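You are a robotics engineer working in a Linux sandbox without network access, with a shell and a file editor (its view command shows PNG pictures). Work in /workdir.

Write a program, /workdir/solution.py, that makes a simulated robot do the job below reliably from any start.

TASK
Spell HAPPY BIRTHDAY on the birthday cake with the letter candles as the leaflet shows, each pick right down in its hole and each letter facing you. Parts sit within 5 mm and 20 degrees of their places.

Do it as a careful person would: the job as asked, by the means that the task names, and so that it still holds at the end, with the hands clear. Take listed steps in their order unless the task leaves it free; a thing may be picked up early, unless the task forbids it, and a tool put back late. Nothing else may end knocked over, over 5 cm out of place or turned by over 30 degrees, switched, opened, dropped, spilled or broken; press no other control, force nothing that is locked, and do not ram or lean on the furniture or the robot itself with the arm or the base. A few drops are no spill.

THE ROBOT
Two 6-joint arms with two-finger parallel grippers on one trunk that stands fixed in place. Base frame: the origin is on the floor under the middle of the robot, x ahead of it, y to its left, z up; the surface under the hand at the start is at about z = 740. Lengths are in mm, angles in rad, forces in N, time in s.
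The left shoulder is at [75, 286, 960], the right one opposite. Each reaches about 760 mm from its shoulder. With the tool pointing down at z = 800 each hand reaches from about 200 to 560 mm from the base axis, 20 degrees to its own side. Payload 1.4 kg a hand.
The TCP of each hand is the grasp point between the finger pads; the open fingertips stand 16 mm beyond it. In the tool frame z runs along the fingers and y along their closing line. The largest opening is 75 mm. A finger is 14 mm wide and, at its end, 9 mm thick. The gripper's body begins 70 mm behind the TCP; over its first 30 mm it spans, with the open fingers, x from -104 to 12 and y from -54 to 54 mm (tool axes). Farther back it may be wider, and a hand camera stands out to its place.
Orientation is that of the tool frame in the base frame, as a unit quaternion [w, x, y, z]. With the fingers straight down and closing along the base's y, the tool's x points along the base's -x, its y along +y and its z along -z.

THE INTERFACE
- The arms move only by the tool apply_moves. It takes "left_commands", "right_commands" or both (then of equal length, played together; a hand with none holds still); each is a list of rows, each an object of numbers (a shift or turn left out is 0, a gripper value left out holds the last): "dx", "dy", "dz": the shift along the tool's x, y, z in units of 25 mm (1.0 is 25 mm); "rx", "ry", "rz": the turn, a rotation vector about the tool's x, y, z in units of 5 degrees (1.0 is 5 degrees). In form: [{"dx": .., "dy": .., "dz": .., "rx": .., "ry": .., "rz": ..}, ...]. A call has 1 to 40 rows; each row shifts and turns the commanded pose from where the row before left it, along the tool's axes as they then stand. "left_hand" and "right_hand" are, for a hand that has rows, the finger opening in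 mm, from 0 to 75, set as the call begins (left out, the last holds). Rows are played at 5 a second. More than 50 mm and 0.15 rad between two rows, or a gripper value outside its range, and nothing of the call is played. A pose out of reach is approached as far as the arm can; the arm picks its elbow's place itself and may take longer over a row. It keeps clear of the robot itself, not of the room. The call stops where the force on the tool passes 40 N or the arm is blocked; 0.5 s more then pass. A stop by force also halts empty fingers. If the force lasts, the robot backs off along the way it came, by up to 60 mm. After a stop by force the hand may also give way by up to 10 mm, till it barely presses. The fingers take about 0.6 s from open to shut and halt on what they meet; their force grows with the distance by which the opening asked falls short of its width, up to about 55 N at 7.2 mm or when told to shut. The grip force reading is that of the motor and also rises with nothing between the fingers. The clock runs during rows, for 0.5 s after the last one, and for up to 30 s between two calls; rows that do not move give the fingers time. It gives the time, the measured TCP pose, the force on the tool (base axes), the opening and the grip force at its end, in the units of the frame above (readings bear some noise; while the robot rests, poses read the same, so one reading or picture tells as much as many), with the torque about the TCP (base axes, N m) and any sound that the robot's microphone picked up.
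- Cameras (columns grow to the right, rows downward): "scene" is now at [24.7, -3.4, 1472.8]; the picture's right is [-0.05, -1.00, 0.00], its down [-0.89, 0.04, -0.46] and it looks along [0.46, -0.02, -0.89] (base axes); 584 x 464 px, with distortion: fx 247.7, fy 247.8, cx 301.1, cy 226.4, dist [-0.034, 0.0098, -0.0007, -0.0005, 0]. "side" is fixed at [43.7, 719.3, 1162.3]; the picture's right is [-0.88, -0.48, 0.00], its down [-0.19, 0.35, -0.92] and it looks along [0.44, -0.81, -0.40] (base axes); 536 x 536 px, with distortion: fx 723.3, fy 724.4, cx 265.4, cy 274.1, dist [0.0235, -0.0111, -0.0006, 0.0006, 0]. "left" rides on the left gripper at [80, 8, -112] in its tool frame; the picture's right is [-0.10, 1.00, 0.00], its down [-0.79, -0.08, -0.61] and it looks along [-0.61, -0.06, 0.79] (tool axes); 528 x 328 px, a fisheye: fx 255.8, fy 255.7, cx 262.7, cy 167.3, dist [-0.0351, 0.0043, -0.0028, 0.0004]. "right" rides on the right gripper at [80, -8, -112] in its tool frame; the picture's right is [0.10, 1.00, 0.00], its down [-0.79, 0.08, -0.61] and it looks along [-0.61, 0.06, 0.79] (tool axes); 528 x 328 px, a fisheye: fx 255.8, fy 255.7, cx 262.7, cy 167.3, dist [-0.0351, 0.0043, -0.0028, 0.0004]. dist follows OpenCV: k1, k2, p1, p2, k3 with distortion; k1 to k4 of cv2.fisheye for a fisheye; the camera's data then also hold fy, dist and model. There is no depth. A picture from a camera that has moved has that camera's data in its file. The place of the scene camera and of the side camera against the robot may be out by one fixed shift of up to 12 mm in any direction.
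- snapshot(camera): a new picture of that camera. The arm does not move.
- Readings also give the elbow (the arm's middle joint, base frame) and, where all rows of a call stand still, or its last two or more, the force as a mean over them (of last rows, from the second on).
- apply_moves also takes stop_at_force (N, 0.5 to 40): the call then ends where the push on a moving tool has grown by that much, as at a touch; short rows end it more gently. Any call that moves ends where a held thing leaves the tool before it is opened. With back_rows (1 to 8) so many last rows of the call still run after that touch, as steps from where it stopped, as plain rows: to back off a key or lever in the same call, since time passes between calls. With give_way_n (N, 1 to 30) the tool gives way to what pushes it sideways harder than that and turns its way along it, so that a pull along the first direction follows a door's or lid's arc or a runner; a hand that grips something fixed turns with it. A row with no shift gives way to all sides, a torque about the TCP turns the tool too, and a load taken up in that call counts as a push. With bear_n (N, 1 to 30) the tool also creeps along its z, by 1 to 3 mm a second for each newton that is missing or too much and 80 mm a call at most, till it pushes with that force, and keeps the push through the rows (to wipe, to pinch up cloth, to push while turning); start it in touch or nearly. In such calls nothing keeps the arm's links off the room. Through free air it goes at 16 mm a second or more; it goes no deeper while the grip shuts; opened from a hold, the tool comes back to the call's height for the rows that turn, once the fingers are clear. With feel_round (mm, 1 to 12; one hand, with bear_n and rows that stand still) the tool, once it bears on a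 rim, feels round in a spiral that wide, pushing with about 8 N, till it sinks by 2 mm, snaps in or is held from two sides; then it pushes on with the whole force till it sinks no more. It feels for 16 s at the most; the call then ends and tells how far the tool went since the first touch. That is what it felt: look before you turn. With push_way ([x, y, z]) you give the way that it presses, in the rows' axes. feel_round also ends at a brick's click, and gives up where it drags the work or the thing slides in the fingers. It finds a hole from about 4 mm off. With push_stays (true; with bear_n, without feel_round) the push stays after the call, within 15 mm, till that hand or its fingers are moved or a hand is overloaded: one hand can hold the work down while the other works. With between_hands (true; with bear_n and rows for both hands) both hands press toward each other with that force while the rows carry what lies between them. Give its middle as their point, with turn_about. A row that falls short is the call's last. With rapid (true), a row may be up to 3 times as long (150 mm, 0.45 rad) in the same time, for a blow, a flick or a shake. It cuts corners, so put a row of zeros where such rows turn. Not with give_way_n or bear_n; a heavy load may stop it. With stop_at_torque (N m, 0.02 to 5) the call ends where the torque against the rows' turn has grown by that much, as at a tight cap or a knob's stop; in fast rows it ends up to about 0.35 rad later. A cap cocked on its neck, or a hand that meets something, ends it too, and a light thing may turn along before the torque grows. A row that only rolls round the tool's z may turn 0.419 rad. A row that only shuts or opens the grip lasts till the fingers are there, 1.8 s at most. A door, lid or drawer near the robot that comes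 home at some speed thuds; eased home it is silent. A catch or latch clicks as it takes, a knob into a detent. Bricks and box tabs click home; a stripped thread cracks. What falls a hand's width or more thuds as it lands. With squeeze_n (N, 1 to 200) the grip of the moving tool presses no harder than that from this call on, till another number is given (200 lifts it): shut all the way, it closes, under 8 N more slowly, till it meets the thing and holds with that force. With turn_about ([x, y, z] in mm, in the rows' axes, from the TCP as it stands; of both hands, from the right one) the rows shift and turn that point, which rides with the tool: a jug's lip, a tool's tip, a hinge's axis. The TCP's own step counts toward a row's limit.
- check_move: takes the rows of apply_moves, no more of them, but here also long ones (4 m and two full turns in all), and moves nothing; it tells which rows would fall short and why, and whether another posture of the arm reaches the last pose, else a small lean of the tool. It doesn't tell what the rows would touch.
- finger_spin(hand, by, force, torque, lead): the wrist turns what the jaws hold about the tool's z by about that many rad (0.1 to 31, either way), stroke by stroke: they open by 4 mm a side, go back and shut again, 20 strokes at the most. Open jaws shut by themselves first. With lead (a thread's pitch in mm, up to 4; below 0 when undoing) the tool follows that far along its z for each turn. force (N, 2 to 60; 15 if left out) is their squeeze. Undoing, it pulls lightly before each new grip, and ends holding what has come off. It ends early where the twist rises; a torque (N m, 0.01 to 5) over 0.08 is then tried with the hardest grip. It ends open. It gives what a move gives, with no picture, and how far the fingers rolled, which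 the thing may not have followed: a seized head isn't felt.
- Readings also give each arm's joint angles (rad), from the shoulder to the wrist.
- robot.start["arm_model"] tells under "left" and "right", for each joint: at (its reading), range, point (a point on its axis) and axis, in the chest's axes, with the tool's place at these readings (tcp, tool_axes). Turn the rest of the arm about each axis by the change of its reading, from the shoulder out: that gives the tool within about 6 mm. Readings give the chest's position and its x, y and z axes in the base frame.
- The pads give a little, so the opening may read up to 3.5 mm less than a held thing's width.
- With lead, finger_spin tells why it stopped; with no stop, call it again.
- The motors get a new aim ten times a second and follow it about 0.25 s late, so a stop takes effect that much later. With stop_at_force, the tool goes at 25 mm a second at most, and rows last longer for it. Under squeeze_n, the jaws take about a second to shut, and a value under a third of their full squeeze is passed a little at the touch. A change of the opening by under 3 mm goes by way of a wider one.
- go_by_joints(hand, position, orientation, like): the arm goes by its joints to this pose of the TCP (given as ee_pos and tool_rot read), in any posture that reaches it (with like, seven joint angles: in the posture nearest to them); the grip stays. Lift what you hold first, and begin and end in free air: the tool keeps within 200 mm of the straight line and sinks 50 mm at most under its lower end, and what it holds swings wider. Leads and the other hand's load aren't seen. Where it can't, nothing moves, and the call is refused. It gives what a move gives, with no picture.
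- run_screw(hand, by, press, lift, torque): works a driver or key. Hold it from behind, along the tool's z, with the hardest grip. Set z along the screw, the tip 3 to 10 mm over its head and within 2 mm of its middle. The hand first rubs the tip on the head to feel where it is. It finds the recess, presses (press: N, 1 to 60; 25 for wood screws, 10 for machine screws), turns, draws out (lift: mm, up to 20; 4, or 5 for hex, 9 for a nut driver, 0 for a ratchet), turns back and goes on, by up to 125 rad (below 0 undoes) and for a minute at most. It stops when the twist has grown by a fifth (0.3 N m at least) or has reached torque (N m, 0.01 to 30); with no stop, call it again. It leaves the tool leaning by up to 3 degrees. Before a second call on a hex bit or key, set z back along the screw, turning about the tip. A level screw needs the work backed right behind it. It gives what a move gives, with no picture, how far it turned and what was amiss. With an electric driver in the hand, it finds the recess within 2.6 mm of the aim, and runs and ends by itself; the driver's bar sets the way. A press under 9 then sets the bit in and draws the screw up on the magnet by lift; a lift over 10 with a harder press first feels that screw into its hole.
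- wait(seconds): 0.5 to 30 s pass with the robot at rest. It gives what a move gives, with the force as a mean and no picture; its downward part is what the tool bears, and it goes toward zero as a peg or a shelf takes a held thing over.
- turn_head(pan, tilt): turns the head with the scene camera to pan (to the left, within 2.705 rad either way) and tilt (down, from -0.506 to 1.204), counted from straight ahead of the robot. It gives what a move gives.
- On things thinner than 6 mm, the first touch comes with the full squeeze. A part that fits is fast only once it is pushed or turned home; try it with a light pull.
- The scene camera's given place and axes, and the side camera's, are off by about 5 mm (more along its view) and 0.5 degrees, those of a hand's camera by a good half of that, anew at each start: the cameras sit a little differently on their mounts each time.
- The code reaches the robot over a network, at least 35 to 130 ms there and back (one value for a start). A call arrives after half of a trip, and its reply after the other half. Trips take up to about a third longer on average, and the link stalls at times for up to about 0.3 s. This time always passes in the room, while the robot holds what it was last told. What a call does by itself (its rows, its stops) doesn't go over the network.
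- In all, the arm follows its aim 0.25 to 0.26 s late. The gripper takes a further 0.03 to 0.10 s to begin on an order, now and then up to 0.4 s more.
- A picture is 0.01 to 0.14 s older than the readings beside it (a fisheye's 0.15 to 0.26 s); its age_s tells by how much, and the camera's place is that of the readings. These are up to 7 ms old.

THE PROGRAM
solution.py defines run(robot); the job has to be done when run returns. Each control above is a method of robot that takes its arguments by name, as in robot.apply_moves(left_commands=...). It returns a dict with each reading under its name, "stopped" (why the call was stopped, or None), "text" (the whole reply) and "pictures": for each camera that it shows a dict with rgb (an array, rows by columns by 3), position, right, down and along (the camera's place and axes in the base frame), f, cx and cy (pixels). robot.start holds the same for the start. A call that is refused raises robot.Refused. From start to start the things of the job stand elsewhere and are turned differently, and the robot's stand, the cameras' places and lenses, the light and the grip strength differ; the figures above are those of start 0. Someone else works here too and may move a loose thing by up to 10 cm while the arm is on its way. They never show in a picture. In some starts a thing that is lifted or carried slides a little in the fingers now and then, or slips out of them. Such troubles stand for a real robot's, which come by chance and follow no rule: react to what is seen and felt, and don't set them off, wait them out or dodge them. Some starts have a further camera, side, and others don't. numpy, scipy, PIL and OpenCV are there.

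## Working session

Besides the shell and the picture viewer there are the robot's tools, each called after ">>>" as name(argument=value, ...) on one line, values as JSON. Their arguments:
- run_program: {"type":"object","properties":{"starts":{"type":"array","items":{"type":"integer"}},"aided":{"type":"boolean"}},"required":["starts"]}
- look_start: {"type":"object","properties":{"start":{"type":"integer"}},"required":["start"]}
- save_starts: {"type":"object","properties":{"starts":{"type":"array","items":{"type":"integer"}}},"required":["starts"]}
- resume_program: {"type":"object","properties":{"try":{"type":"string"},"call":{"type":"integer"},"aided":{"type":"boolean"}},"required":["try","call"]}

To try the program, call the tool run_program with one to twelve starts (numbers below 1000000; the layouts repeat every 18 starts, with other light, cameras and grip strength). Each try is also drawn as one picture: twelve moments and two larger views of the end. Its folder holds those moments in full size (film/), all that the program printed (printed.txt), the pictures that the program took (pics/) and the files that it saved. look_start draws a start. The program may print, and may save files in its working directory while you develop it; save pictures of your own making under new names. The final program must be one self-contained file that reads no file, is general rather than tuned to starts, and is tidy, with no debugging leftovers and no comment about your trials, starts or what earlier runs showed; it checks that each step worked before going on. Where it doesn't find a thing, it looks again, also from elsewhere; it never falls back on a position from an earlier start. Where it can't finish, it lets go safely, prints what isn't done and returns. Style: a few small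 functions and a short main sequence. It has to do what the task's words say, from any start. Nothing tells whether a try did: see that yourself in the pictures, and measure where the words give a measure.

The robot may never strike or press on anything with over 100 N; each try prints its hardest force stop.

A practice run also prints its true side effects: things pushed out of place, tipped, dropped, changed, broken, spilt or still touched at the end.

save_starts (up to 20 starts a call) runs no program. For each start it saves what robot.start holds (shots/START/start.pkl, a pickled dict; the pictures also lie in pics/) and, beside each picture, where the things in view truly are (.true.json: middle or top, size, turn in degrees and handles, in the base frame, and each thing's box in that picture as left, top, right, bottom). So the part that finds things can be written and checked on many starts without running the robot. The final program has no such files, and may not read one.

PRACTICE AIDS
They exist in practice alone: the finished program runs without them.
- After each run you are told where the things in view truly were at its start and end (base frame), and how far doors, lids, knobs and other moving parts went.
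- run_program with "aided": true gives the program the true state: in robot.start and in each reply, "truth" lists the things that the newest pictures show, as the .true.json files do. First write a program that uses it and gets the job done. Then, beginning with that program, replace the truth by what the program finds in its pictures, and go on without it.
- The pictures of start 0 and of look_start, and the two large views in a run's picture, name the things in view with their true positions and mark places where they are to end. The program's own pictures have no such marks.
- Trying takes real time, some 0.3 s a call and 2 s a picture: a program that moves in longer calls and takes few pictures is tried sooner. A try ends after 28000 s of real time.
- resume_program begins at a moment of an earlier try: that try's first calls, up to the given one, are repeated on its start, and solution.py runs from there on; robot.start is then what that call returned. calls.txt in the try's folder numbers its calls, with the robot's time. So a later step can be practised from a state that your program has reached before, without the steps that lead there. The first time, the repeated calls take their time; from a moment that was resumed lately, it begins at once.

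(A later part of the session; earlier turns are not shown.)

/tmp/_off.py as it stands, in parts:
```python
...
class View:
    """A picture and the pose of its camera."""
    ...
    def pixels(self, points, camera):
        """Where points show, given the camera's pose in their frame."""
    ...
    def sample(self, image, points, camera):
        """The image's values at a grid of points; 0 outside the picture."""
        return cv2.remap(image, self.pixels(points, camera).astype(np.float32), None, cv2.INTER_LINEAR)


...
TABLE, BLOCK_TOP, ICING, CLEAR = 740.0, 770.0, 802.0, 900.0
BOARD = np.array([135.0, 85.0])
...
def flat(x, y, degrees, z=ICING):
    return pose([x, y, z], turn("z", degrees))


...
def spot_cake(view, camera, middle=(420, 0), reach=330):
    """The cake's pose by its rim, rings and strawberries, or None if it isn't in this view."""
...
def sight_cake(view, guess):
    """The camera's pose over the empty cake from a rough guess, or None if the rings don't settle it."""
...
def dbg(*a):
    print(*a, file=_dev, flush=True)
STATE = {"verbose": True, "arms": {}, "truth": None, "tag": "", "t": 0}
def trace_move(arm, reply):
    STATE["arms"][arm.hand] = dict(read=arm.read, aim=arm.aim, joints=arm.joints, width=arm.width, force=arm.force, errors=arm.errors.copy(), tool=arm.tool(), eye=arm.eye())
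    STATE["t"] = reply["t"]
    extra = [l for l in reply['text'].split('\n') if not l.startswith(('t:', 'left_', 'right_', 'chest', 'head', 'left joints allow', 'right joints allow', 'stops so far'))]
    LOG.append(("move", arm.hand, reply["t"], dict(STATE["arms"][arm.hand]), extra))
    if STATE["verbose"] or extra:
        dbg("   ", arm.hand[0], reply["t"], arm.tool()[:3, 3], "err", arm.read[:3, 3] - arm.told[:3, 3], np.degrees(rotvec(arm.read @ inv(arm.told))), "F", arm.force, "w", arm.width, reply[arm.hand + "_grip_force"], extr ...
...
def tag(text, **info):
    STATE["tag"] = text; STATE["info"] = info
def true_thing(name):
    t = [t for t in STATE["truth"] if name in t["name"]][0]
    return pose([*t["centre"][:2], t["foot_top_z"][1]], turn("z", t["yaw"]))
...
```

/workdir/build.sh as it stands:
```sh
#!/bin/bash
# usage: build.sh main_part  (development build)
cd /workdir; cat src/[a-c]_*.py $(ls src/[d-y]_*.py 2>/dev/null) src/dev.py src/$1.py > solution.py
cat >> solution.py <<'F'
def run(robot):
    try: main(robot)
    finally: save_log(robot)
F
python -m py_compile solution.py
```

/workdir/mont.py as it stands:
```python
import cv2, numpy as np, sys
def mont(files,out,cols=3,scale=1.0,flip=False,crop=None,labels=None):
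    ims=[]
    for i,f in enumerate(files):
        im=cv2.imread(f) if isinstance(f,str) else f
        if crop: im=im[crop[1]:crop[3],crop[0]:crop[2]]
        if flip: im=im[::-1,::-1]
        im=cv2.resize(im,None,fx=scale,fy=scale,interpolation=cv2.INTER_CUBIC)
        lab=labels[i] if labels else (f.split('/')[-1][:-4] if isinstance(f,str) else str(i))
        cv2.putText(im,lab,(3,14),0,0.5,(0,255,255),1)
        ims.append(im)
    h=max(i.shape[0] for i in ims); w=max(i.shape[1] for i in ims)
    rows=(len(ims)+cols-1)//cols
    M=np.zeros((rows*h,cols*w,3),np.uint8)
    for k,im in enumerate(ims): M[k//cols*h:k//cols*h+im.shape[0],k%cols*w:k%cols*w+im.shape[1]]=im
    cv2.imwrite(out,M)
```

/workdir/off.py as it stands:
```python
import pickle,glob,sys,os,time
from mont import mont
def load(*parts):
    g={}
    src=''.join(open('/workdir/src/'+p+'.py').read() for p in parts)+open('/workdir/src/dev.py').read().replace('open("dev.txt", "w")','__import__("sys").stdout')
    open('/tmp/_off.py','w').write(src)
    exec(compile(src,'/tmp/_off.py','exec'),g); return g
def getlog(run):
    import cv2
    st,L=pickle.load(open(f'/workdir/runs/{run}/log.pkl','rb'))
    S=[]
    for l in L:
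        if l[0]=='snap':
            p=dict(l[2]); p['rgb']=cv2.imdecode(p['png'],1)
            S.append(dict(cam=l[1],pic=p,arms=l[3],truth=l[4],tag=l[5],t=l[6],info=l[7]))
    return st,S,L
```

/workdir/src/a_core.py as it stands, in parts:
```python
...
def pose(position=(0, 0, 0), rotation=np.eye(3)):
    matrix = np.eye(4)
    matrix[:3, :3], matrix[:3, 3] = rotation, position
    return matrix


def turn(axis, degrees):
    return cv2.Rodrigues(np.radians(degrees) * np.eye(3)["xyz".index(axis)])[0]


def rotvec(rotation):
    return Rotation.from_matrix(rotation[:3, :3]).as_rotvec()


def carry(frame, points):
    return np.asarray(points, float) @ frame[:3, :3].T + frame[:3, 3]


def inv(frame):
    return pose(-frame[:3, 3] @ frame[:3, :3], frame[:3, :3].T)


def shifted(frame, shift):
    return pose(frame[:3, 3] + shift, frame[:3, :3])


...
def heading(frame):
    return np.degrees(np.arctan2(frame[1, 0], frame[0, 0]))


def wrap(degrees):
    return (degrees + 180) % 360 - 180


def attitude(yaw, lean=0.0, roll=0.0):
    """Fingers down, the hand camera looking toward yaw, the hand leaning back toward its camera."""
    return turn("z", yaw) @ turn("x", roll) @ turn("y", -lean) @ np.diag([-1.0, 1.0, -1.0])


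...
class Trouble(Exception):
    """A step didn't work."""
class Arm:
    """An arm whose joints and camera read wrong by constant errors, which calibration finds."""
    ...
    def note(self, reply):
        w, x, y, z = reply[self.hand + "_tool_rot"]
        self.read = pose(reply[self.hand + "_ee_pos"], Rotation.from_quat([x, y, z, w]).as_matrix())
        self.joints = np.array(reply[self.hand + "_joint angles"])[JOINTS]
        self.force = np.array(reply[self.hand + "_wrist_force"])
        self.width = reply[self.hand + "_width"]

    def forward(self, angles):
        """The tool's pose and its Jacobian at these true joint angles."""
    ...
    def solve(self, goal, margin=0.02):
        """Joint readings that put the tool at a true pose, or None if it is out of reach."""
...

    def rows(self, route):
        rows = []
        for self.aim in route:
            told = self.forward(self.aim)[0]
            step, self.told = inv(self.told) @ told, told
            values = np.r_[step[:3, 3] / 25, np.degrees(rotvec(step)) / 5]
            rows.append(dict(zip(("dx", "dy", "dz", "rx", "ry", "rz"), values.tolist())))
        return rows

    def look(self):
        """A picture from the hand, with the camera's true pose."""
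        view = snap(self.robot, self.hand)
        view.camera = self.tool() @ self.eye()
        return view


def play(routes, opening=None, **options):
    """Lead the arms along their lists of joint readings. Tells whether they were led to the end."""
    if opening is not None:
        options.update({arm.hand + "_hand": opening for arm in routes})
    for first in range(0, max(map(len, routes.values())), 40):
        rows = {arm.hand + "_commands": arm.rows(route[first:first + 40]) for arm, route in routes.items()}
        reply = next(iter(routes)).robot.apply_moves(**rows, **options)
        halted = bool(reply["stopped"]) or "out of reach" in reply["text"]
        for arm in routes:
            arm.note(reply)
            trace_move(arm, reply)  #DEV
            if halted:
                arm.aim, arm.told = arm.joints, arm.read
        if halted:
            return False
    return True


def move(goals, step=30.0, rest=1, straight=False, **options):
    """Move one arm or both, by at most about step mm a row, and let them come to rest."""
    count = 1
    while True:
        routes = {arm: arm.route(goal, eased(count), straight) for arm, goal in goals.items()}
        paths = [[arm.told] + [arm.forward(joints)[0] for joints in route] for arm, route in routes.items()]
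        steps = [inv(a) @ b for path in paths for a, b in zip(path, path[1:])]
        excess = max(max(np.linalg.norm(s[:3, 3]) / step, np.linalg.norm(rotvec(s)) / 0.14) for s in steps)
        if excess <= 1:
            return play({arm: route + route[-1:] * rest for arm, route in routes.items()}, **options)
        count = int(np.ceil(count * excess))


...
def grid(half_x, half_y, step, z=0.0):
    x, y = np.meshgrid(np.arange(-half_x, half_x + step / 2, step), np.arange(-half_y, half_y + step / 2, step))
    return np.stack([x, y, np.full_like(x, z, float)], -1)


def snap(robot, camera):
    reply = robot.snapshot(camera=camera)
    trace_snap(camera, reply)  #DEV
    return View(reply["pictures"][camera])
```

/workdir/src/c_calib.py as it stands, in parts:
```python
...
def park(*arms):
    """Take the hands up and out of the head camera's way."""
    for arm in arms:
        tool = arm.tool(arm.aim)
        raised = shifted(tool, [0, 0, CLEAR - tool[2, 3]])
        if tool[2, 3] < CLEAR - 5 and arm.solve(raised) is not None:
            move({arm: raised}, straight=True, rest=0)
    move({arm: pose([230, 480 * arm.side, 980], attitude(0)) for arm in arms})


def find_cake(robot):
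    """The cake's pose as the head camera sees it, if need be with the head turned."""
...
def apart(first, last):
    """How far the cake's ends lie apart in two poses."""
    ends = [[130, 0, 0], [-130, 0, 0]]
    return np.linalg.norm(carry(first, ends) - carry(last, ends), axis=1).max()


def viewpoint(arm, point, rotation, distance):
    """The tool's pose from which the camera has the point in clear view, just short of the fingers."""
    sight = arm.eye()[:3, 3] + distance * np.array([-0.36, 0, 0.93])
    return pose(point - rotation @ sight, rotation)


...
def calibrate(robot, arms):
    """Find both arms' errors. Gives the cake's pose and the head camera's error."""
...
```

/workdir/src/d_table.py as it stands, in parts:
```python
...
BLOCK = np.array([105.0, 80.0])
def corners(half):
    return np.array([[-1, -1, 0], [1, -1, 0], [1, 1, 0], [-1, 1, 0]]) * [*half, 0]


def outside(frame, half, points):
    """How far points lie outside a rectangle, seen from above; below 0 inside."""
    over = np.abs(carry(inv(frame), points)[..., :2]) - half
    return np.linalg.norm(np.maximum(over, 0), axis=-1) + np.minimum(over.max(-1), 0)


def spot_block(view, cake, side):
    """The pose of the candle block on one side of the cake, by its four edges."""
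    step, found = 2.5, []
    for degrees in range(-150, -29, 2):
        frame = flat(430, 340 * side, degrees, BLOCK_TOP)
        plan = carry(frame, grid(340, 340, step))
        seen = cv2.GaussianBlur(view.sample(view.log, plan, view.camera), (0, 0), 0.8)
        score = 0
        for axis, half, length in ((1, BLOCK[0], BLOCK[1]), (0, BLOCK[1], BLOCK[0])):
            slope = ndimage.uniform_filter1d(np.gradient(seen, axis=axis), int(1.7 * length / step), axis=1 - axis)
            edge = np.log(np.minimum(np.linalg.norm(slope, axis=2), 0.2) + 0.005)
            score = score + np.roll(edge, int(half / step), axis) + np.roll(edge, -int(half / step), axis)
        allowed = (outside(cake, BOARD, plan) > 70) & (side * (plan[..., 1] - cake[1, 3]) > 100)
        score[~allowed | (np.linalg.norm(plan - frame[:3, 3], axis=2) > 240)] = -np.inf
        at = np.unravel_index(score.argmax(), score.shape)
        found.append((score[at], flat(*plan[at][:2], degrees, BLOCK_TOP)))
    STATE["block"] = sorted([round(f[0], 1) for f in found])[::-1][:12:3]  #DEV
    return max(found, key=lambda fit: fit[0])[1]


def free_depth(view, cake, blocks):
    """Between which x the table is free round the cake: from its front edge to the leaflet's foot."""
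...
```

```bash
cd /workdir && sed -i 's/step, found = 2.5, \[\]/step, found = 3.2, []/; s/range(-150, -29, 2)/range(-150, -29, 3)/; s/int(half \/ step)/round(half \/ step)/g' src/d_table.py && python - <<'E'
s=open('src/a_core.py').read()
a=s.index('    def rows(self, route):'); b=s.index('    def look(self):')
s=s[:a]+'''    def rows(self, route):
        path = [self.told] + [self.forward(joints)[0] for joints in route]
        steps = [inv(first) @ last for first, last in zip(path, path[1:])]
        return [dict(zip(("dx", "dy", "dz", "rx", "ry", "rz"), [*step[:3, 3] / 25, *np.degrees(rotvec(step)) / 5]))
                for step in steps]

    def relearn(self):
        """In free air the command is where the arm is, whatever became of it in a move that was cut short."""
        self.aim, self.told = self.joints, self.read

'''+s[b:]
s=s.replace('''            arm.note(reply)
            trace_move(arm, reply)  #DEV
            if halted:
                arm.aim, arm.told = arm.joints, arm.read
''','''            arm.note(reply)
            arm.aim = routes[arm][first:first + 40][-1]
            arm.told = arm.forward(arm.aim)[0]
            trace_move(arm, reply)  #DEV
            if halted:
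                arm.relearn()
''')
s=s.replace('''def move(goals''','''def passes(routes):
    """Whether the robot would follow these routes without falling short."""
    rows = {arm.hand + "_commands": arm.rows(route) for arm, route in routes.items()}
    text = next(iter(routes)).robot.check_move(**rows)["text"]
    dbg("check:", text[:300])  #DEV
    return "short by" not in text


def move(goals''')
open('src/a_core.py','w').write(s)
s=open('src/c_calib.py').read()
s=s.replace('''            move({arm: raised}, straight=True, rest=0)
''','''            move({arm: raised}, straight=True)
        if np.linalg.norm(arm.read[:3, 3] - arm.told[:3, 3]) > 7:
            arm.relearn()
''')
open('src/c_calib.py','w').write(s)
E
cat > src/e_turn.py <<'E'


# ---------------------------------------------------------------- turning the cake between both hands

FACING, HANDY = -90.0, np.array([390.0, 0.0, ICING])
STIFFNESS = np.array([80e3, 80e3, 80e3, 10e3, 10e3, 10e3])  # N mm a radian
DRAG, GYRATION = 10.0, 85.0  # the cake's friction on the table (N) and its lever (mm)
CONTACTS = [([120, y, 0], [1, 0, 0]) for y in (0, -40, 40)] + [([x, 70, 0], [0, 1, 0]) for x in (0, -35, 35, -70, 70)]
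HAND = [[x, y, -70] for x in (-104, 12) for y in (-54, 54)] + [[100, -30, -112], [100, 30, -112], [0, 0, 16]]


class Room:
    """What stands round the cake."""

    def __init__(self, view, cake):
        self.blocks = [spot_block(view, cake, side) for side in (1, -1)]
        self.front, self.back = free_depth(view, cake, self.blocks)

    def gap(self, points):
        """How far points lie from the blocks and the leaflet's foot."""
        return np.min([outside(block, BLOCK, points) for block in self.blocks] + [self.back - points[..., 0]], 0)

    def cake_gap(self, cake):
        ends = corners(BOARD)
        return self.gap(carry(cake, np.linspace(ends, np.roll(ends, 1, 0), 16))).min()

    def admits(self, tool):
        """Whether a hand that reaches down beside the cake clears the candles and the leaning leaflet."""
        points = carry(tool, HAND)
        return (np.max(points[:, 0] - (points[:, 2] - TABLE) / 1.9) < self.back - 8
                and min(outside(block, BLOCK, points[-1]) for block in self.blocks) > -5)

    def spot(self, cake):
        """Where the cake should come to stand: handy for both arms, and with room for the turn that it still needs."""
        places = grid(110, 150, 10) + HANDY
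        swing = np.linspace(0, wrap(heading(cake) - FACING), 7)
        ends = corners(BOARD)
        outline = np.concatenate([np.linspace(ends, np.roll(ends, 1, 0), 8) @ turn("z", FACING + s).T for s in swing])
        gaps = self.gap(places[:, :, None] + outline.reshape(-1, 3)).min(2)
        cost = (10 * np.maximum(22 - gaps, 0) + 5 * np.maximum(self.front + 110 - places[..., 0], 0)
                + np.linalg.norm((places - HANDY) * [1, 0.7, 0], axis=2))
        return flat(*places[np.unravel_index(cost.argmin(), cost.shape)][:2], FACING)


def pushes(cake, contact, shift, spin):
    """The forces with which two fingertips, at the contact and opposite, drag the cake so. None if they'd slip."""
    lever, normal = np.array(contact) @ cake[:3, :3].T
    radial, size = lever / np.linalg.norm(lever), np.hypot(np.linalg.norm(shift), GYRATION * spin)
    drag = DRAG / 2 * shift / size
    couple = DRAG / 2 * GYRATION ** 2 * spin / size * np.cross([0, 0, 1], lever) / (lever @ lever)
    for squeeze in range(3, 11):
        forces = {sign: drag + sign * (couple - squeeze * radial) for sign in (1, -1)}
        if all(-sign * force @ normal > 0.82 * np.linalg.norm(force) for sign, force in forces.items()):
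            return forces
    return None


def hand_route(arm, room, stages, contact, forces):
    """Joint commands that bring a hand down at the contact, push along with the cake and lift off; or None."""
    point, normal = np.array(contact, float)
    middle = stages[len(stages) // 2]
    toward = (carry(middle, point) - arm.pivots[0]) @ middle[:3, :3]
    way = np.sign(np.cross(normal, toward)[2])
    yaw = np.degrees(np.arctan2(normal[1], normal[0])) + 90 * way
    loose = np.zeros(3)
    keys = ([(stages[0], 30, 65, loose), (stages[0], 30, -22, loose), (stages[0], 13, -22, loose)]
            + [(stage, 13, -22, force) for stage, force in zip(stages, forces)]
            + [(stages[-1], 13, -22, loose), (stages[-1], 30, -22, loose), (stages[-1], 30, 65, loose)])
    for lean, roll in ((10, 15), (25, 15), (0, 15), (25, 0), (40, 5), (10, -10), (-15, 15), (35, -10)):
        route = []
        for stage, gap, height, force in keys:
            tool = stage @ pose(point + gap * normal + [0, 0, height], attitude(yaw, lean, roll * way)) @ pose([0, 0, -16])
            joints = arm.solve(tool, 0.05) if room.admits(tool) else None
            if joints is None:
                break
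            route.append(joints + force @ arm.forward(joints)[1][:3] / STIFFNESS)
        else:
            if passes({arm: route}):
                return route
    return None


def plan_stroke(arms, room, cake, goal):
    """The routes of both hands for the stroke that brings the cake nearest to the goal."""
    way, angle = goal[:3, 3] - cake[:3, 3], wrap(heading(goal) - heading(cake))
    turns = [t for t in (angle, *range(-100, 101, 20)) if abs(t) <= 100 and abs(wrap(angle - t)) <= abs(angle)]
    options = [(share, t) for share in (1, 0.5, 0) for t in turns if share * np.linalg.norm(way) + 2 * abs(t) > 12]
    options.sort(key=lambda o: (1 - o[0]) * np.linalg.norm(way) + 2 * abs(wrap(angle - o[1])))
    for least in (min(10, room.cake_gap(cake) - 3), -12):
        for share, degrees in options:
            stages = [shifted(cake, s * share * way) @ flat(0, 0, s * degrees, 0) for s in np.linspace(0, 1, 7)]
            if min(map(room.cake_gap, stages)) < least:
                continue
            holds = [(contact, [pushes(stage, contact, share * way, np.radians(degrees)) for stage in stages])
                     for contact in CONTACTS]
            holds = [(contact, forces) for contact, forces in holds if all(forces)]
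            for contact, forces in sorted(holds, key=lambda hold: -abs((stages[3][:3, :3] @ hold[0][0])[1])):
                left, routes = np.sign((stages[3][:3, :3] @ contact[0])[1]), {}
                for arm in arms:
                    sign = left * arm.side
                    routes[arm] = hand_route(arm, room, stages, sign * np.array(contact), [f[sign] for f in forces])
                    if routes[arm] is None:
                        break
                else:
                    if passes(routes):
                        dbg("stroke", share, degrees, contact, least, forces[3])  #DEV
                        return routes
    return None


def follow(routes, first, last, step):
    """Lead both hands through a part of their routes, by about step mm a row."""
    filled = {arm: [] for arm in routes}
    for i in range(first, last + 1):
        lengths = [np.linalg.norm((arm.forward(route[i])[0] - arm.forward(route[i - 1])[0])[:3, 3])
                   for arm, route in routes.items()]
        for arm, route in routes.items():
            filled[arm] += list(np.linspace(route[i - 1], route[i], int(max(lengths) / step) + 2)[1:])
    return play(filled)


def slide_cake(robot, routes, cake, fix):
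    """Make one stroke, unless the cake has moved by the time that the hands are beside it."""
    def in_place():
        view = snap(robot, "scene")
        now = spot_cake(view, fix @ view.camera, cake[:2, 3], 200)
        return now is not None and apart(now, cake) < 12

    above = {arm: arm.tool(route[0]) for arm, route in routes.items()}
    last = len(next(iter(routes.values()))) - 1
    if (move({arm: shifted(tool, [0, 0, 25]) for arm, tool in above.items()}, opening=0, squeeze_n=10)
            and move(above) and in_place() and follow(routes, 1, 1, 15) and in_place()):
        follow(routes, 2, last - 1, 8) and follow(routes, last, last, 20)
    park(*routes)


def face_cake(robot, arms, fix):
    """Bring the cake round to face the robot, within reach of both hands. Gives its pose and the room."""
    for strokes_left in range(9, -1, -1):
        cake, view = find_cake(robot)
        cake, view.camera = fix @ cake, fix @ view.camera
        room = Room(view, cake)
        goal = room.spot(cake)
        dbg("cake", cake[:2, 3], round(heading(cake)), "goal", goal[:2, 3], "room", room.front, room.back, [(b[:2, 3], round(heading(b))) for b in room.blocks], "gap", room.cake_gap(cake))  #DEV
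        off, askew = np.linalg.norm(goal[:2, 3] - cake[:2, 3]), abs(wrap(heading(cake) - FACING))
        routes = plan_stroke(arms, room, cake, goal) if strokes_left and (off > 30 or askew > 5) else None
        if routes is None:
            break
        slide_cake(robot, routes, cake, fix)
    if askew > 12:
        raise Trouble("the cake can't be turned to face the front")
    return cake, room
E
cat > src/exp5.py <<'E'
def main(robot):
    rng=np.random.default_rng(0)
    arms=L,R=[Arm(robot,h) for h in ('left','right')]
    park(*arms); tag('calib')
    cake,fix=calibrate(robot,arms)
    tag('room',fix=fix,cake=cake); view=snap(robot,'scene'); view.camera=fix@view.camera; room=Room(view,cake)
    for arm,block in zip(arms,room.blocks):
        for p,yaw,lean,d in (((0,-15,20),-30,25,240),((-52,20,20),-45,20,170),((26,-50,20),-90,20,170),((0,20,20),-90,20,140)):
            for off in (0,20,40):
                g=viewpoint(arm,carry(block,p),attitude(heading(block)+90+arm.side*(yaw+off),lean),d); g[2,3]=max(g[2,3],845)
                if arm.solve(g,0.05) is not None:
                    move({arm:g},rest=2,opening=75 if d>150 else 26); tag('block',block=block); arm.look(); break
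        park(arm)
    tag('turn',fix=fix)
    cake,room=face_cake(robot,arms,fix)
E
./build.sh exp5
```

```text
(no output)
```

>>> run_program(starts=[2,6,10], aided=true)

```text
start 2: the program ran to its end; ended at 197 s after 95 calls; force stops 0; side effects: none; picture: runs/009_start2/film.png
truly, at the start (base frame, mm): birthday cake middle [471.0, 18.0, 785.0], turned 79.0 degrees; red letter candle middle [505.0, -304.0, 779.0], turned -88.0 degrees; yellow letter candle middle [452.0, 281.0, 779.0], turned -81.0 degrees; blue letter candle middle [514.0, 344.0, 779.0], turned -81.0 degrees; blue letter candle middle [574.0, -273.0, 779.0], turned -87.0 degrees; green letter candle middle [444.0, 332.0, 779.0], turned -81.0 degrees; orange letter candle middle [523.0, 292.0, 779.0], turned -81.0 degrees; purple letter candle middle [509.0, -406.0, 779.0], turned -88.0 degrees; teal letter candle middle [436.0, 384.0, 779.0], turned -81.0 degrees; pink letter candle middle [578.0, -377.0, 779.0], turned -88.0 degrees; red letter candle middle [505.0, 395.0, 779.0], turned -81.0 degrees; brown letter candle middle [503.0, -250.0, 779.0], turned -87.0 degrees; yellow letter candle middle [576.0, -325.0, 779.0], turned -88.0 degrees; green letter candle middle [507.0, -354.0, 779.0], turned -88.0 degrees; pale candle block middle [494.0, 340.0, 755.0], turned -81.0 degrees; dark candle block middle [556.0, -327.0, 755.0], turned -88.0 degrees
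truly, at the end (base frame, mm): birthday cake middle [398.0, -5.0, 785.0], turned -92.0 degrees; red letter candle middle [505.0, -304.0, 779.0], turned -88.0 degrees; yellow letter candle middle [452.0, 281.0, 779.0], turned -81.0 degrees; blue letter candle middle [514.0, 344.0, 779.0], turned -81.0 degrees; blue letter candle middle [574.0, -273.0, 779.0], turned -87.0 degrees; green letter candle middle [444.0, 332.0, 779.0], turned -81.0 degrees; orange letter candle middle [523.0, 292.0, 779.0], turned -81.0 degrees; purple letter candle middle [509.0, -406.0, 779.0], turned -88.0 degrees; teal letter candle middle [436.0, 384.0, 779.0], turned -81.0 degrees; pink letter candle middle [578.0, -377.0, 779.0], turned -88.0 degrees; red letter candle middle [505.0, 395.0, 779.0], turned -81.0 degrees; brown letter candle middle [503.0, -250.0, 779.0], turned -87.0 degrees; yellow letter candle middle [576.0, -325.0, 779.0], turned -88.0 degrees; green letter candle middle [507.0, -354.0, 779.0], turned -88.0 degrees; pale candle block middle [494.0, 340.0, 755.0], turned -81.0 degrees; dark candle block middle [556.0, -327.0, 755.0], turned -88.0 degrees

start 6: the program ran to its end; ended at 199 s after 100 calls; force stops 0; side effects: none; picture: runs/009_start6/film.png
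truly, at the start (base frame, mm): birthday cake middle [321.0, 20.0, 785.0], turned 164.0 degrees; red letter candle middle [284.0, -211.0, 779.0], turned -108.0 degrees; yellow letter candle middle [228.0, 222.0, 779.0], turned -66.0 degrees; blue letter candle middle [271.0, 299.0, 779.0], turned -66.0 degrees; blue letter candle middle [359.0, -207.0, 779.0], turned -108.0 degrees; green letter candle middle [207.0, 270.0, 779.0], turned -66.0 degrees; orange letter candle middle [293.0, 252.0, 779.0], turned -66.0 degrees; purple letter candle middle [251.0, -308.0, 779.0], turned -108.0 degrees; teal letter candle middle [186.0, 317.0, 779.0], turned -66.0 degrees; pink letter candle middle [326.0, -306.0, 779.0], turned -108.0 degrees; red letter candle middle [249.0, 346.0, 779.0], turned -66.0 degrees; brown letter candle middle [301.0, -160.0, 779.0], turned -108.0 degrees; yellow letter candle middle [342.0, -256.0, 779.0], turned -108.0 degrees; green letter candle middle [268.0, -259.0, 779.0], turned -108.0 degrees; dark candle block middle [324.0, -251.0, 755.0], turned -108.0 degrees; pale candle block middle [253.0, 290.0, 755.0], turned -66.0 degrees
truly, at the end (base frame, mm): birthday cake middle [404.0, 36.0, 785.0], turned -90.0 degrees; red letter candle middle [284.0, -211.0, 779.0], turned -108.0 degrees; yellow letter candle middle [228.0, 222.0, 779.0], turned -66.0 degrees; blue letter candle middle [271.0, 299.0, 779.0], turned -66.0 degrees; blue letter candle middle [359.0, -207.0, 779.0], turned -108.0 degrees; green letter candle middle [207.0, 270.0, 779.0], turned -66.0 degrees; orange letter candle middle [293.0, 252.0, 779.0], turned -66.0 degrees; purple letter candle middle [251.0, -308.0, 779.0], turned -108.0 degrees; teal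 letter candle middle [186.0, 317.0, 779.0], turned -66.0 degrees; pink letter candle middle [326.0, -306.0, 779.0], turned -108.0 degrees; red letter candle middle [249.0, 346.0, 779.0], turned -66.0 degrees; brown letter candle middle [301.0, -160.0, 779.0], turned -108.0 degrees; yellow letter candle middle [342.0, -256.0, 779.0], turned -108.0 degrees; green letter candle middle [268.0, -259.0, 779.0], turned -108.0 degrees; pale candle block middle [253.0, 290.0, 755.0], turned -66.0 degrees; dark candle block middle [324.0, -251.0, 755.0], turned -108.0 degrees

start 10: the program crashed; ended at 112 s after 54 calls; force stops 0; side effects: none; picture: runs/009_start10/film.png
truly, at the start (base frame, mm): birthday cake middle [518.0, -34.0, 785.0], turned 159.0 degrees; red letter candle middle [512.0, -336.0, 779.0], turned -86.0 degrees; yellow letter candle middle [479.0, 265.0, 779.0], turned -86.0 degrees; blue letter candle middle [546.0, 322.0, 779.0], turned -86.0 degrees; blue letter candle middle [580.0, -304.0, 779.0], turned -86.0 degrees; green letter candle middle [476.0, 317.0, 779.0], turned -86.0 degrees; orange letter candle middle [550.0, 270.0, 779.0], turned -86.0 degrees; purple letter candle middle [518.0, -439.0, 779.0], turned -86.0 degrees; teal letter candle middle [473.0, 369.0, 779.0], turned -86.0 degrees; pink letter candle middle [587.0, -408.0, 779.0], turned -86.0 degrees; red letter candle middle [542.0, 373.0, 779.0], turned -86.0 degrees; brown letter candle middle [509.0, -283.0, 779.0], turned -86.0 degrees; yellow letter candle middle [583.0, -356.0, 779.0], turned -86.0 degrees; green letter candle middle [515.0, -387.0, 779.0], turned -86.0 degrees; pale candle block middle [526.0, 320.0, 755.0], turned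 -86.0 degrees; dark candle block middle [564.0, -358.0, 755.0], turned -86.0 degrees
truly, at the end (base frame, mm): birthday cake middle [518.0, -34.0, 785.0], turned 159.0 degrees; red letter candle middle [512.0, -336.0, 779.0], turned -86.0 degrees; yellow letter candle middle [479.0, 265.0, 779.0], turned -86.0 degrees; blue letter candle middle [546.0, 322.0, 779.0], turned -86.0 degrees; blue letter candle middle [580.0, -304.0, 779.0], turned -86.0 degrees; green letter candle middle [476.0, 317.0, 779.0], turned -86.0 degrees; orange letter candle middle [550.0, 270.0, 779.0], turned -86.0 degrees; purple letter candle middle [518.0, -439.0, 779.0], turned -86.0 degrees; teal letter candle middle [473.0, 369.0, 779.0], turned -86.0 degrees; pink letter candle middle [587.0, -408.0, 779.0], turned -86.0 degrees; red letter candle middle [542.0, 373.0, 779.0], turned -86.0 degrees; brown letter candle middle [509.0, -283.0, 779.0], turned -86.0 degrees; yellow letter candle middle [583.0, -356.0, 779.0], turned -86.0 degrees; green letter candle middle [515.0, -387.0, 779.0], turned -86.0 degrees; pale candle block middle [526.0, 320.0, 755.0], turned -86.0 degrees; dark candle block middle [564.0, -358.0, 755.0], turned -86.0 degrees
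Traceback (most recent call last):
  File "solution.py", line 711, in run
    try: main(robot)
         ~~~~^^^^^^^
  File "solution.py", line 709, in main
    cake,room=face_cake(robot,arms,fix)
              ~~~~~~~~~^^^^^^^^^^^^^^^^
  File "solution.py", line 664, in face_cake
    slide_cake(robot, routes, cake, fix)
    ~~~~~~~~~~^^^^^^^^^^^^^^^^^^^^^^^^^^
  File "solution.py", line 646, in slide_cake
    if (move({arm: shifted(tool, [0, 0, 25]) for arm, tool in above.items()}, opening=0, squeeze_n=10)
        ~~~~^^^^^^^^^^^^^^^^^^^^^^^^^^^^^^^^^^^^^^^^^^^^^^^^^^^^^^^^^^^^^^^^^^^^^^^^^^^^^^^^^^^^^^^^^^
  File "solution.py", line 193, in move
    routes = {arm: arm.route(goal, eased(count), straight) for arm, goal in goals.items()}
                   ~~~~~~~~~^^^^^^^^^^^^^^^^^^^^^^^^^^^^^^
  File "solution.py", line 142, in route
    return list(self.aim + np.outer(shares, self.angles(goal) - self.aim))
                                            ~~~~~~~~~~~^^^^^^
  File "solution.py", line 135, in angles
    raise Trouble(f"the {self.hand} hand can't reach {goal[:3, 3].round()}")
<run_path>.Trouble: the left hand can't reach [519.  80. 907.]
```

```bash
cd /workdir && for s in 2 6 10; do grep -vE "^    [lr] " runs/009_start$s/dev.txt | cut -c1-230 | awk '!/^check/ || c++<2'; grep -c "reach" runs/009_start$s/dev.txt; done; grep -A14 -m1 "^stroke" runs/009_start2/dev.txt | cut -c1-150
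```

```text
calibration [-4.9  8.  -0.4  1.7] rms [0.5 0.7 0.6 0.4 0.7 0.4] (7, array([-1. ,  0.3, -0.4,  3. ,  1.6, -1.4]), array([ 0.1,  0.1, -0. , -2.9,  0.7, 15.7])) (7, array([ 2.3,  0. , -0.1, -1.8,  2. , -1.3]), array([-0.3, -0.4, -0.2
cake [470.5  29.7] 81 goal [390.   0.] room 240.54827020848688 624.5482702084869 [(array([487.2, 359.5]), -78), (array([ 565.6, -312.9]), -87)] gap 49.44744372894638
check: every row is in reach
check: right hand would fall short: row 9, 10, 11, 12, 13 (row 9: the arm would meet the robot's body; short by 3.0 mm and 0.035 rad; another posture of the arm reaches the last pose)
stroke 1 -100 ([35, 70, 0], [0, 1, 0]) 10 {1: array([ 2.7, -5.5,  0. ]), -1: array([-7.4,  3.7,  0. ])}
cake [387.3   5.7] -16 goal [390.   0.] room 241.29453652924218 625.2945365292421 [(array([487.2, 359.5]), -78), (array([ 565.6, -312.9]), -87)] gap 84.60592288189991
stroke 1 -73.7475413148669 ([120, -40, 0], [1, 0, 0]) 10 {1: array([-4. ,  1.5,  0. ]), -1: array([ 4.3, -2. ,  0. ])}
cake [393.7   6.1] -90 goal [390.   0.] room 241.7024530257478 625.7024530257478 [(array([487.2, 359.5]), -78), (array([ 565.6, -312.9]), -87)] gap 83.64880871997002
9
calibration [-3.1  6.1 -0.6  1.4] rms [0.7 0.6 0.5 0.8 0.5 1.1] (7, array([-0.2,  0.2, -0.3,  1.3,  2.4, -3.1]), array([-0.2,  0.2, -0. ,  0. ,  1.3,  0.3])) (7, array([ 1. ,  0.3,  0.2, -1.7,  0.4, -1.1]), array([-0.2,  0.2, -0.1
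cake [321.   27.1] 165 goal [340.  30.] room 199.03684125255506 508.03684125255506 [(array([251.8, 293.2]), -63), (array([ 332.6, -243.6]), -108)] gap 24.49110728463469
check: every row is in reach
check: every row is in reach
stroke 0.5 40 ([0, 70, 0], [0, 1, 0]) 10 {1: array([ 5.8, 10.6,  0. ]), -1: array([ -4.2, -10.4,   0. ])}
cake [341.5  31.8] -148 goal [350.  30.] room 198.51230798624402 510.512307986244 [(array([251.8, 293.2]), -63), (array([ 332.6, -243.6]), -108)] gap 9.471882857361095
stroke 1 58.12143012501403 ([120, 40, 0], [1, 0, 0]) -12 {1: array([4.3, 2.2, 0. ]), -1: array([-3.3, -2.4,  0. ])}
cake [358.7  30. ] -91 goal [390.  40.] room 197.72772009765464 512.7277200976546 [(array([251.8, 293.2]), -63), (array([ 332.6, -243.6]), -108)] gap 15.786274706162928
stroke 1 0.6214301250140011 ([120, 0, 0], [1, 0, 0]) 10 {1: array([ 4.9, 10.5,  0.1]), -1: array([ 4.6, -7.5,  0.1])}
cake [404.   43.7] -88 goal [390.  40.] room 197.9640493358266 512.9640493358265 [(array([251.8, 293.2]), -63), (array([ 332.6, -243.6]), -108)] gap 19.620200521591073
13
calibration [-0.4 -3.5  0.2  1.1] rms [0.4 0.5 0.3 0.4 0.4 0.4] (5, array([-0.4,  0.6, -0.1,  0.3,  0. , -0.8]), array([-0.4, -0.2,  0.1, -4.8, -1. ,  4.2])) (7, array([ 0.6, -0.1, -0.2, -0.5,  0.3, -6.9]), array([-0.3,  0.1, -0.1
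cake [519.3 -31. ] 160 goal [410.   0.] room 295.26390052936495 706.263900529365 [(array([523. , 323.2]), -87), (array([ 576. , -359.2]), -84)] gap 31.11187876742349
check: every row is in reach
check: every row is in reach
stroke 1 80 ([-35, 70, 0], [0, 1, 0]) 10 {1: array([-5.7,  8.6, -0. ]), -1: array([-0.9, -6.7, -0. ])}
3
stroke 1 -100 ([35, 70, 0], [0, 1, 0]) 10 {1: array([ 2.7, -5.5,  0. ]), -1: array([-7.4,  3.7,  0. ])}
    l 134.0 [371.5  81.9 906.1] err [-1.2  1.  -0.7] [0.1 0.4 0. ] F [-1.1  1.  -0.2] w 0.3 8.0 
    r 134.0 [561.4 -29.7 906.1] err [ 1.  -0.5  1.7] [ 0.  -0.1 -0.2] F [-1.7 -0.3 -0.4] w 0.1 11.0 
    l 135.1 [372.9  80.4 883.2] err [-0.1 -0.4  0.9] [-0.1 -0.1 -0.1] F [1.  0.4 0.9] w 0.3 8.0 
    r 135.1 [560.9 -28.6 881.9] err [ 0.9 -0.1  2.7] [ 0.1 -0.2 -0.1] F [4.7 1.5 1.5] w 0.1 11.0 
    l 139.0 [373.9  79.8 796.7] err [ 0.9 -0.3  1. ] [-0.2 -0.2  0.1] F [ 3.2 -2.5  0.1] w 0.3 8.1 
    r 139.0 [562.2 -28.4 796.3] err [ 1.5 -0.1  3. ] [ 0.1 -0.2 -0. ] F [-2.1 -0.5  1.5] w 0.1 11.0 
    l 149.7 [448.3  67.6 796.4] err [15.1 33.  -8.5] [ 6.3 -2.4  1.6] F [-6.7 10.   0.8] w 0.3 7.7 
    r 149.7 [311.7 -65.9 792.4] err [-14.4 -40.5  -2.7] [-8.9  3.8  0.5] F [ 0.9 -3.1  0.9] w 0.1 11.3 
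    l 152.2 [455.8  87.7 794.5] err [-0.8 -0.2 -1.1] [ 0.2  0.2 -0.1] F [ 3.5 -0.5  0.2] w 0.3 8.3 
    r 152.2 [315.6 -77.3 791.4] err [-0.8  1.1 -1.4] [ 0.   0.4 -0. ] F [ 0.9  3.8 -1.5] w 0.1 10.7 
    l 153.8 [455.8  87.8 878.5] err [-0.5  0.  -4.4] [ 0.4  0.5 -0.1] F [-7.8  2.9 -1.3] w 0.3 8.1 
    r 153.8 [315.  -78.7 877.6] err [-1.1 -0.3 -1.9] [-0.1  0.3  0.2] F [ 0.5  0.4 -1.9] w 0.1 10.8 
    l 154.8 [456.9  87.3 900.1] err [ 0.1 -0.7 -0. ] [ 0.  -0.3 -0.1] F [-2.8  1.1 -0.6] w 0.3 8.3 
    r 155.9 [315.8 -78.8 898.1] err [-1.1 -0.6 -2.1] [0.1 0.3 0.1] F [ 0.3 -0.5 -1. ] w 0.1 11.1 
```

View /workdir/runs/009_start2/film.png

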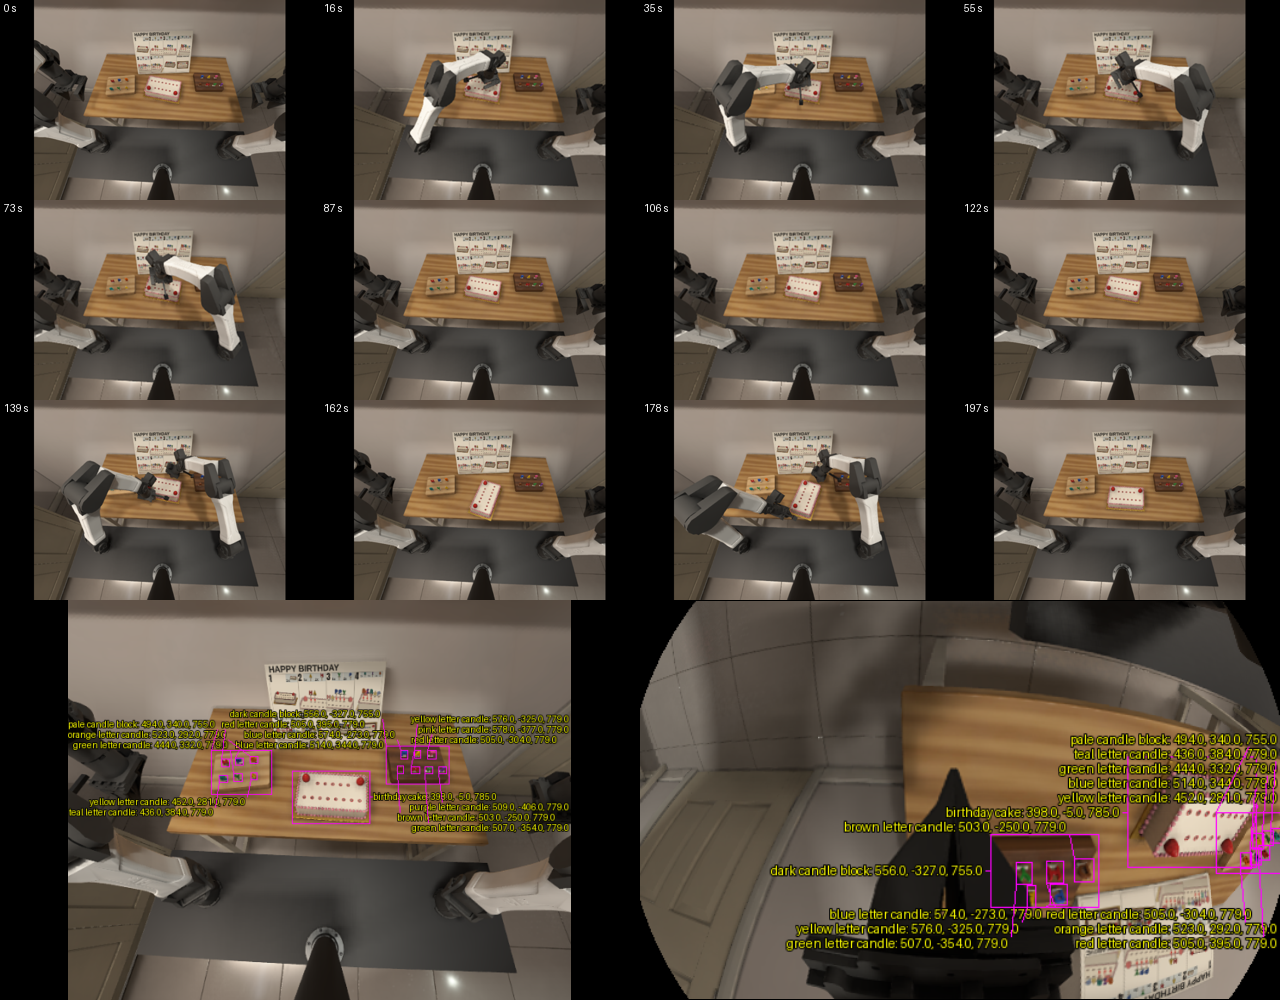

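```bash
cd /workdir
cat > /tmp/t.py <<'E'
import sys; sys.path.insert(0,'/workdir')
from off import *
globals().update(load('a_core','b_cake'))
class Rb: pass
ims=[];lab=[]
for run in ('007_start16','009_start2','009_start6','009_start10'):
    st,S,L=getlog(run); rb=Rb(); rb.start=st
    for h in ('left','right'):
        arm=Arm(rb,h); E=[e for e in S if e['cam']==h and e['tag']=='calib']; e=E[2]; v=View(e['pic']); a=e['arms'][h]
        m=inv(a['read'])@v.camera; print(run,h,arm.mount[:3,3],m[:3,3],a['width'])
        eye=[l[3] for l in L if l[0]=='move' and l[1]==h][-1]['eye']
        im=cv2.resize(v.rgb[:,:,::-1],None,fx=3,fy=3,interpolation=cv2.INTER_CUBIC)
        for cam,col in ((arm.mount,(0,255,0)),(eye,(255,0,255))):
            for p in v.pixels([[0,37.5,16],[0,-37.5,16]],cam): cv2.circle(im,tuple(int(x) for x in p*3+1.5),3,col,-1)
        ims.append(im[3*105:3*195,3*165:3*365]); lab.append(run[4:]+h)
mont(ims,'v/a.png',cols=2,flip=True,labels=lab)
E
python /tmp/t.py
```

```text
007_start16 left [  80.9    7.7 -111.3] [  80.2    6.9 -111.9] 75.0
007_start16 right [  80.    -8.8 -111.6] [  81.1   -8.3 -111.7] 74.8
009_start2 left [  80.5    6.8 -111.1] [  79.6    7.  -111.3] 75.0
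009_start2 right [  78.8   -8.9 -111.4] [  80.5   -9.  -111.5] 74.9
009_start6 left [  81.2    8.1 -111.2] [  80.9    6.4 -111.6] 74.9
009_start6 right [  80.9   -9.2 -111.8] [  81.5   -7.8 -112.2] 74.9
009_start10 left [  81.     8.4 -111.2] [  81.2    7.2 -111.9] 74.8
009_start10 right [  81.3   -8.4 -111.7] [  80.8   -6.4 -111.6] 74.9
```

View /workdir/v/a.png

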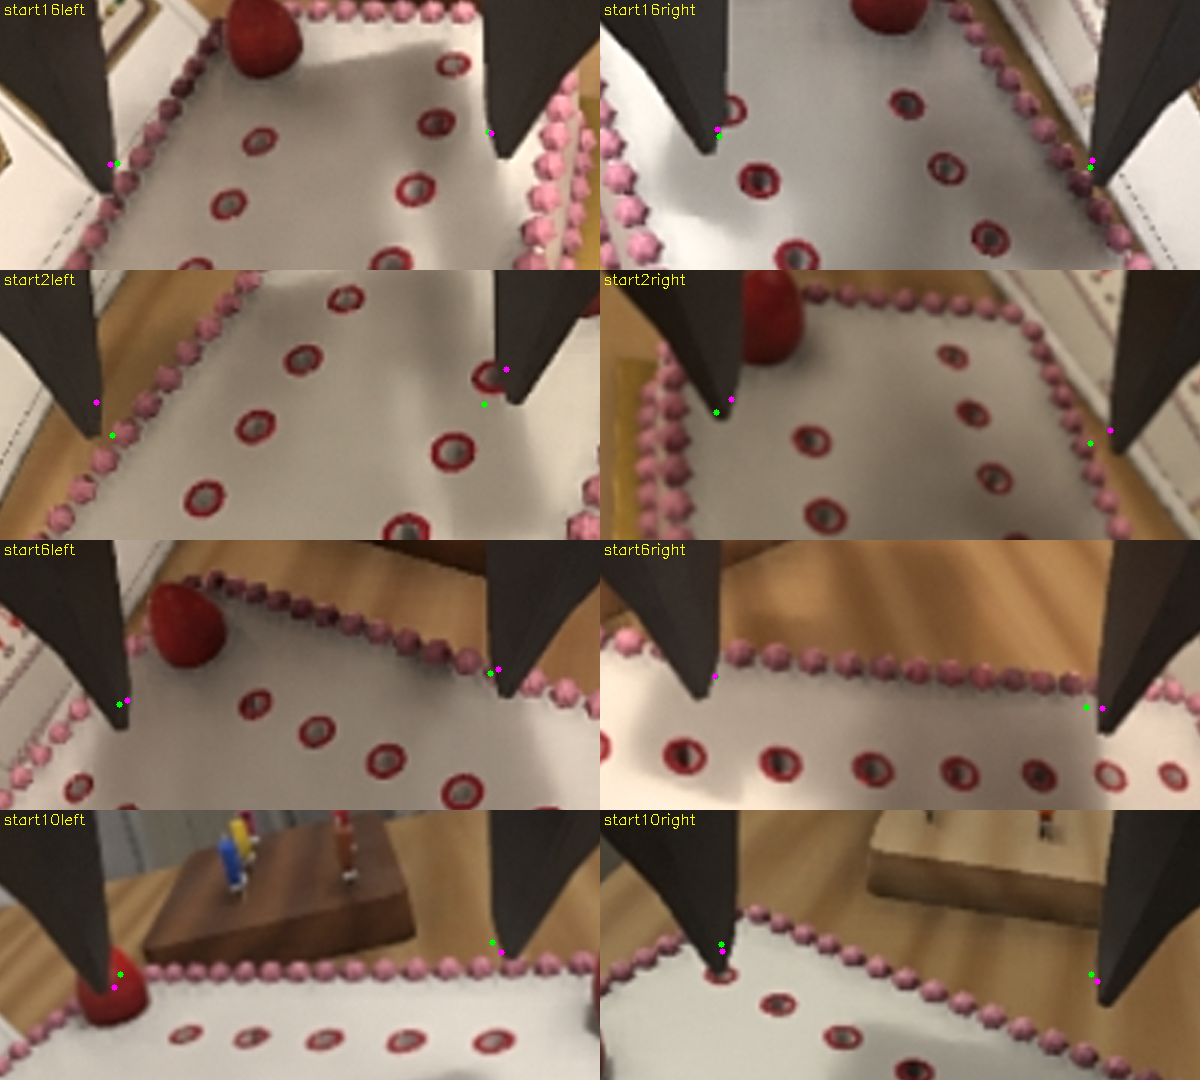

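```bash
cd /workdir && cat > /tmp/t.py <<'E'
import sys; sys.path.insert(0,'/workdir')
from off import *
globals().update(load('a_core','b_cake'))
np.set_printoptions(precision=2)
# colours by k-means near the true candles, per run
import collections
allc=collections.defaultdict(list)
for run in ('007_start16','009_start2','009_start6','009_start10'):
    st,S,L=getlog(run)
    for h in ('left','right'):
        W=[]
        for e in S:
            if e['cam']==h and e['tag']=='calib':
                STATE['truth']=e['truth']; T=true_thing('cake'); T[2,3]=ICING; v=View(e['pic']); c=sight_cake(v,inv(T)@v.camera)
                if c is not None: W.append(np.median(v.sample(v.log,grid(100,12,4),c).reshape(-1,3),0))
        W=np.array(W); W-=W[:,1:2]; w=np.median(W,0); print(run,h,w,W.std(0))
        for e in S:
            if e['cam']==h and e['tag'] in('block','face'):
                v=View(e['pic']); a=e['arms'][h]; cam=a['tool']@a['eye']
                for t in e['truth']:
                    if 'letter' not in t['name'] or np.linalg.norm(cam[:3,3]-t['centre'])>230: continue
                    p=v.pixels([*t['centre'][:2],790],cam).round().astype(int)
                    if not(30<p[0]<490 and 25<p[1]<150): continue
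                    allc[t['name'].split()[0]].append((run,h,(v.log[p[1]-22:p[1]+22,p[0]-22:p[0]+22]-w).reshape(-1,3)))
ref=dict(red=(1.66,0),yellow=(.19,-1.55),blue=(-.47,.86),green=(-.94,-1.1),orange=(.7,-1.2),purple=(.87,1.16),teal=(-1.2,0),pink=(.97,.56),brown=(.54,-.44))
im=np.full((900,1000,3),255,np.uint8); acc=np.zeros((900,1000,4))
for n,Ls in allc.items():
    for run,h,px in Ls:
        c=np.c_[px[:,0]-px[:,1],px[:,2]-px[:,1]]; i=np.clip((c[:,0]*250+450).astype(int),0,999); j=np.clip((450-c[:,1]*220).astype(int),0,899)
        np.add.at(acc,(j,i),np.c_[np.exp(px)[:,::-1],np.ones(len(px))])
acc=cv2.GaussianBlur(acc,(0,0),2); col=acc[...,:3]/(acc[...,3:]+1e-9); al=np.clip(acc[...,3:]*2,0,1)
im=(np.clip(col,0,255)*al+255*(1-al)).astype(np.uint8)
for k in np.arange(-1.5,2.1,.5):
    cv2.line(im,(int(450+250*k),0),(int(450+250*k),899),(200,200,200)); cv2.line(im,(0,int(450-220*k)),(999,int(450-220*k)),(200,200,200))
    cv2.putText(im,str(k),(int(452+250*k),890),0,.5,(0,0,0)); cv2.putText(im,str(k),(2,int(448-220*k)),0,.5,(0,0,0))
cv2.imwrite('v/a.png',im)
E
python /tmp/t.py
```

```text
007_start16 left [ 0.07  0.   -0.1 ] [0.04 0.   0.04]
007_start16 right [ 0.04  0.   -0.05] [0.01 0.   0.01]
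009_start2 left [ 0.07  0.   -0.12] [0.01 0.   0.01]
009_start2 right [ 0.09  0.   -0.14] [0.01 0.   0.01]
009_start6 left [ 0.09  0.   -0.09] [0.01 0.   0.01]
009_start6 right [ 0.1   0.   -0.11] [0.01 0.   0.01]
009_start10 left [ 0.04  0.   -0.06] [0.01 0.   0.01]
009_start10 right [ 0.04  0.   -0.09] [0. 0. 0.]
```

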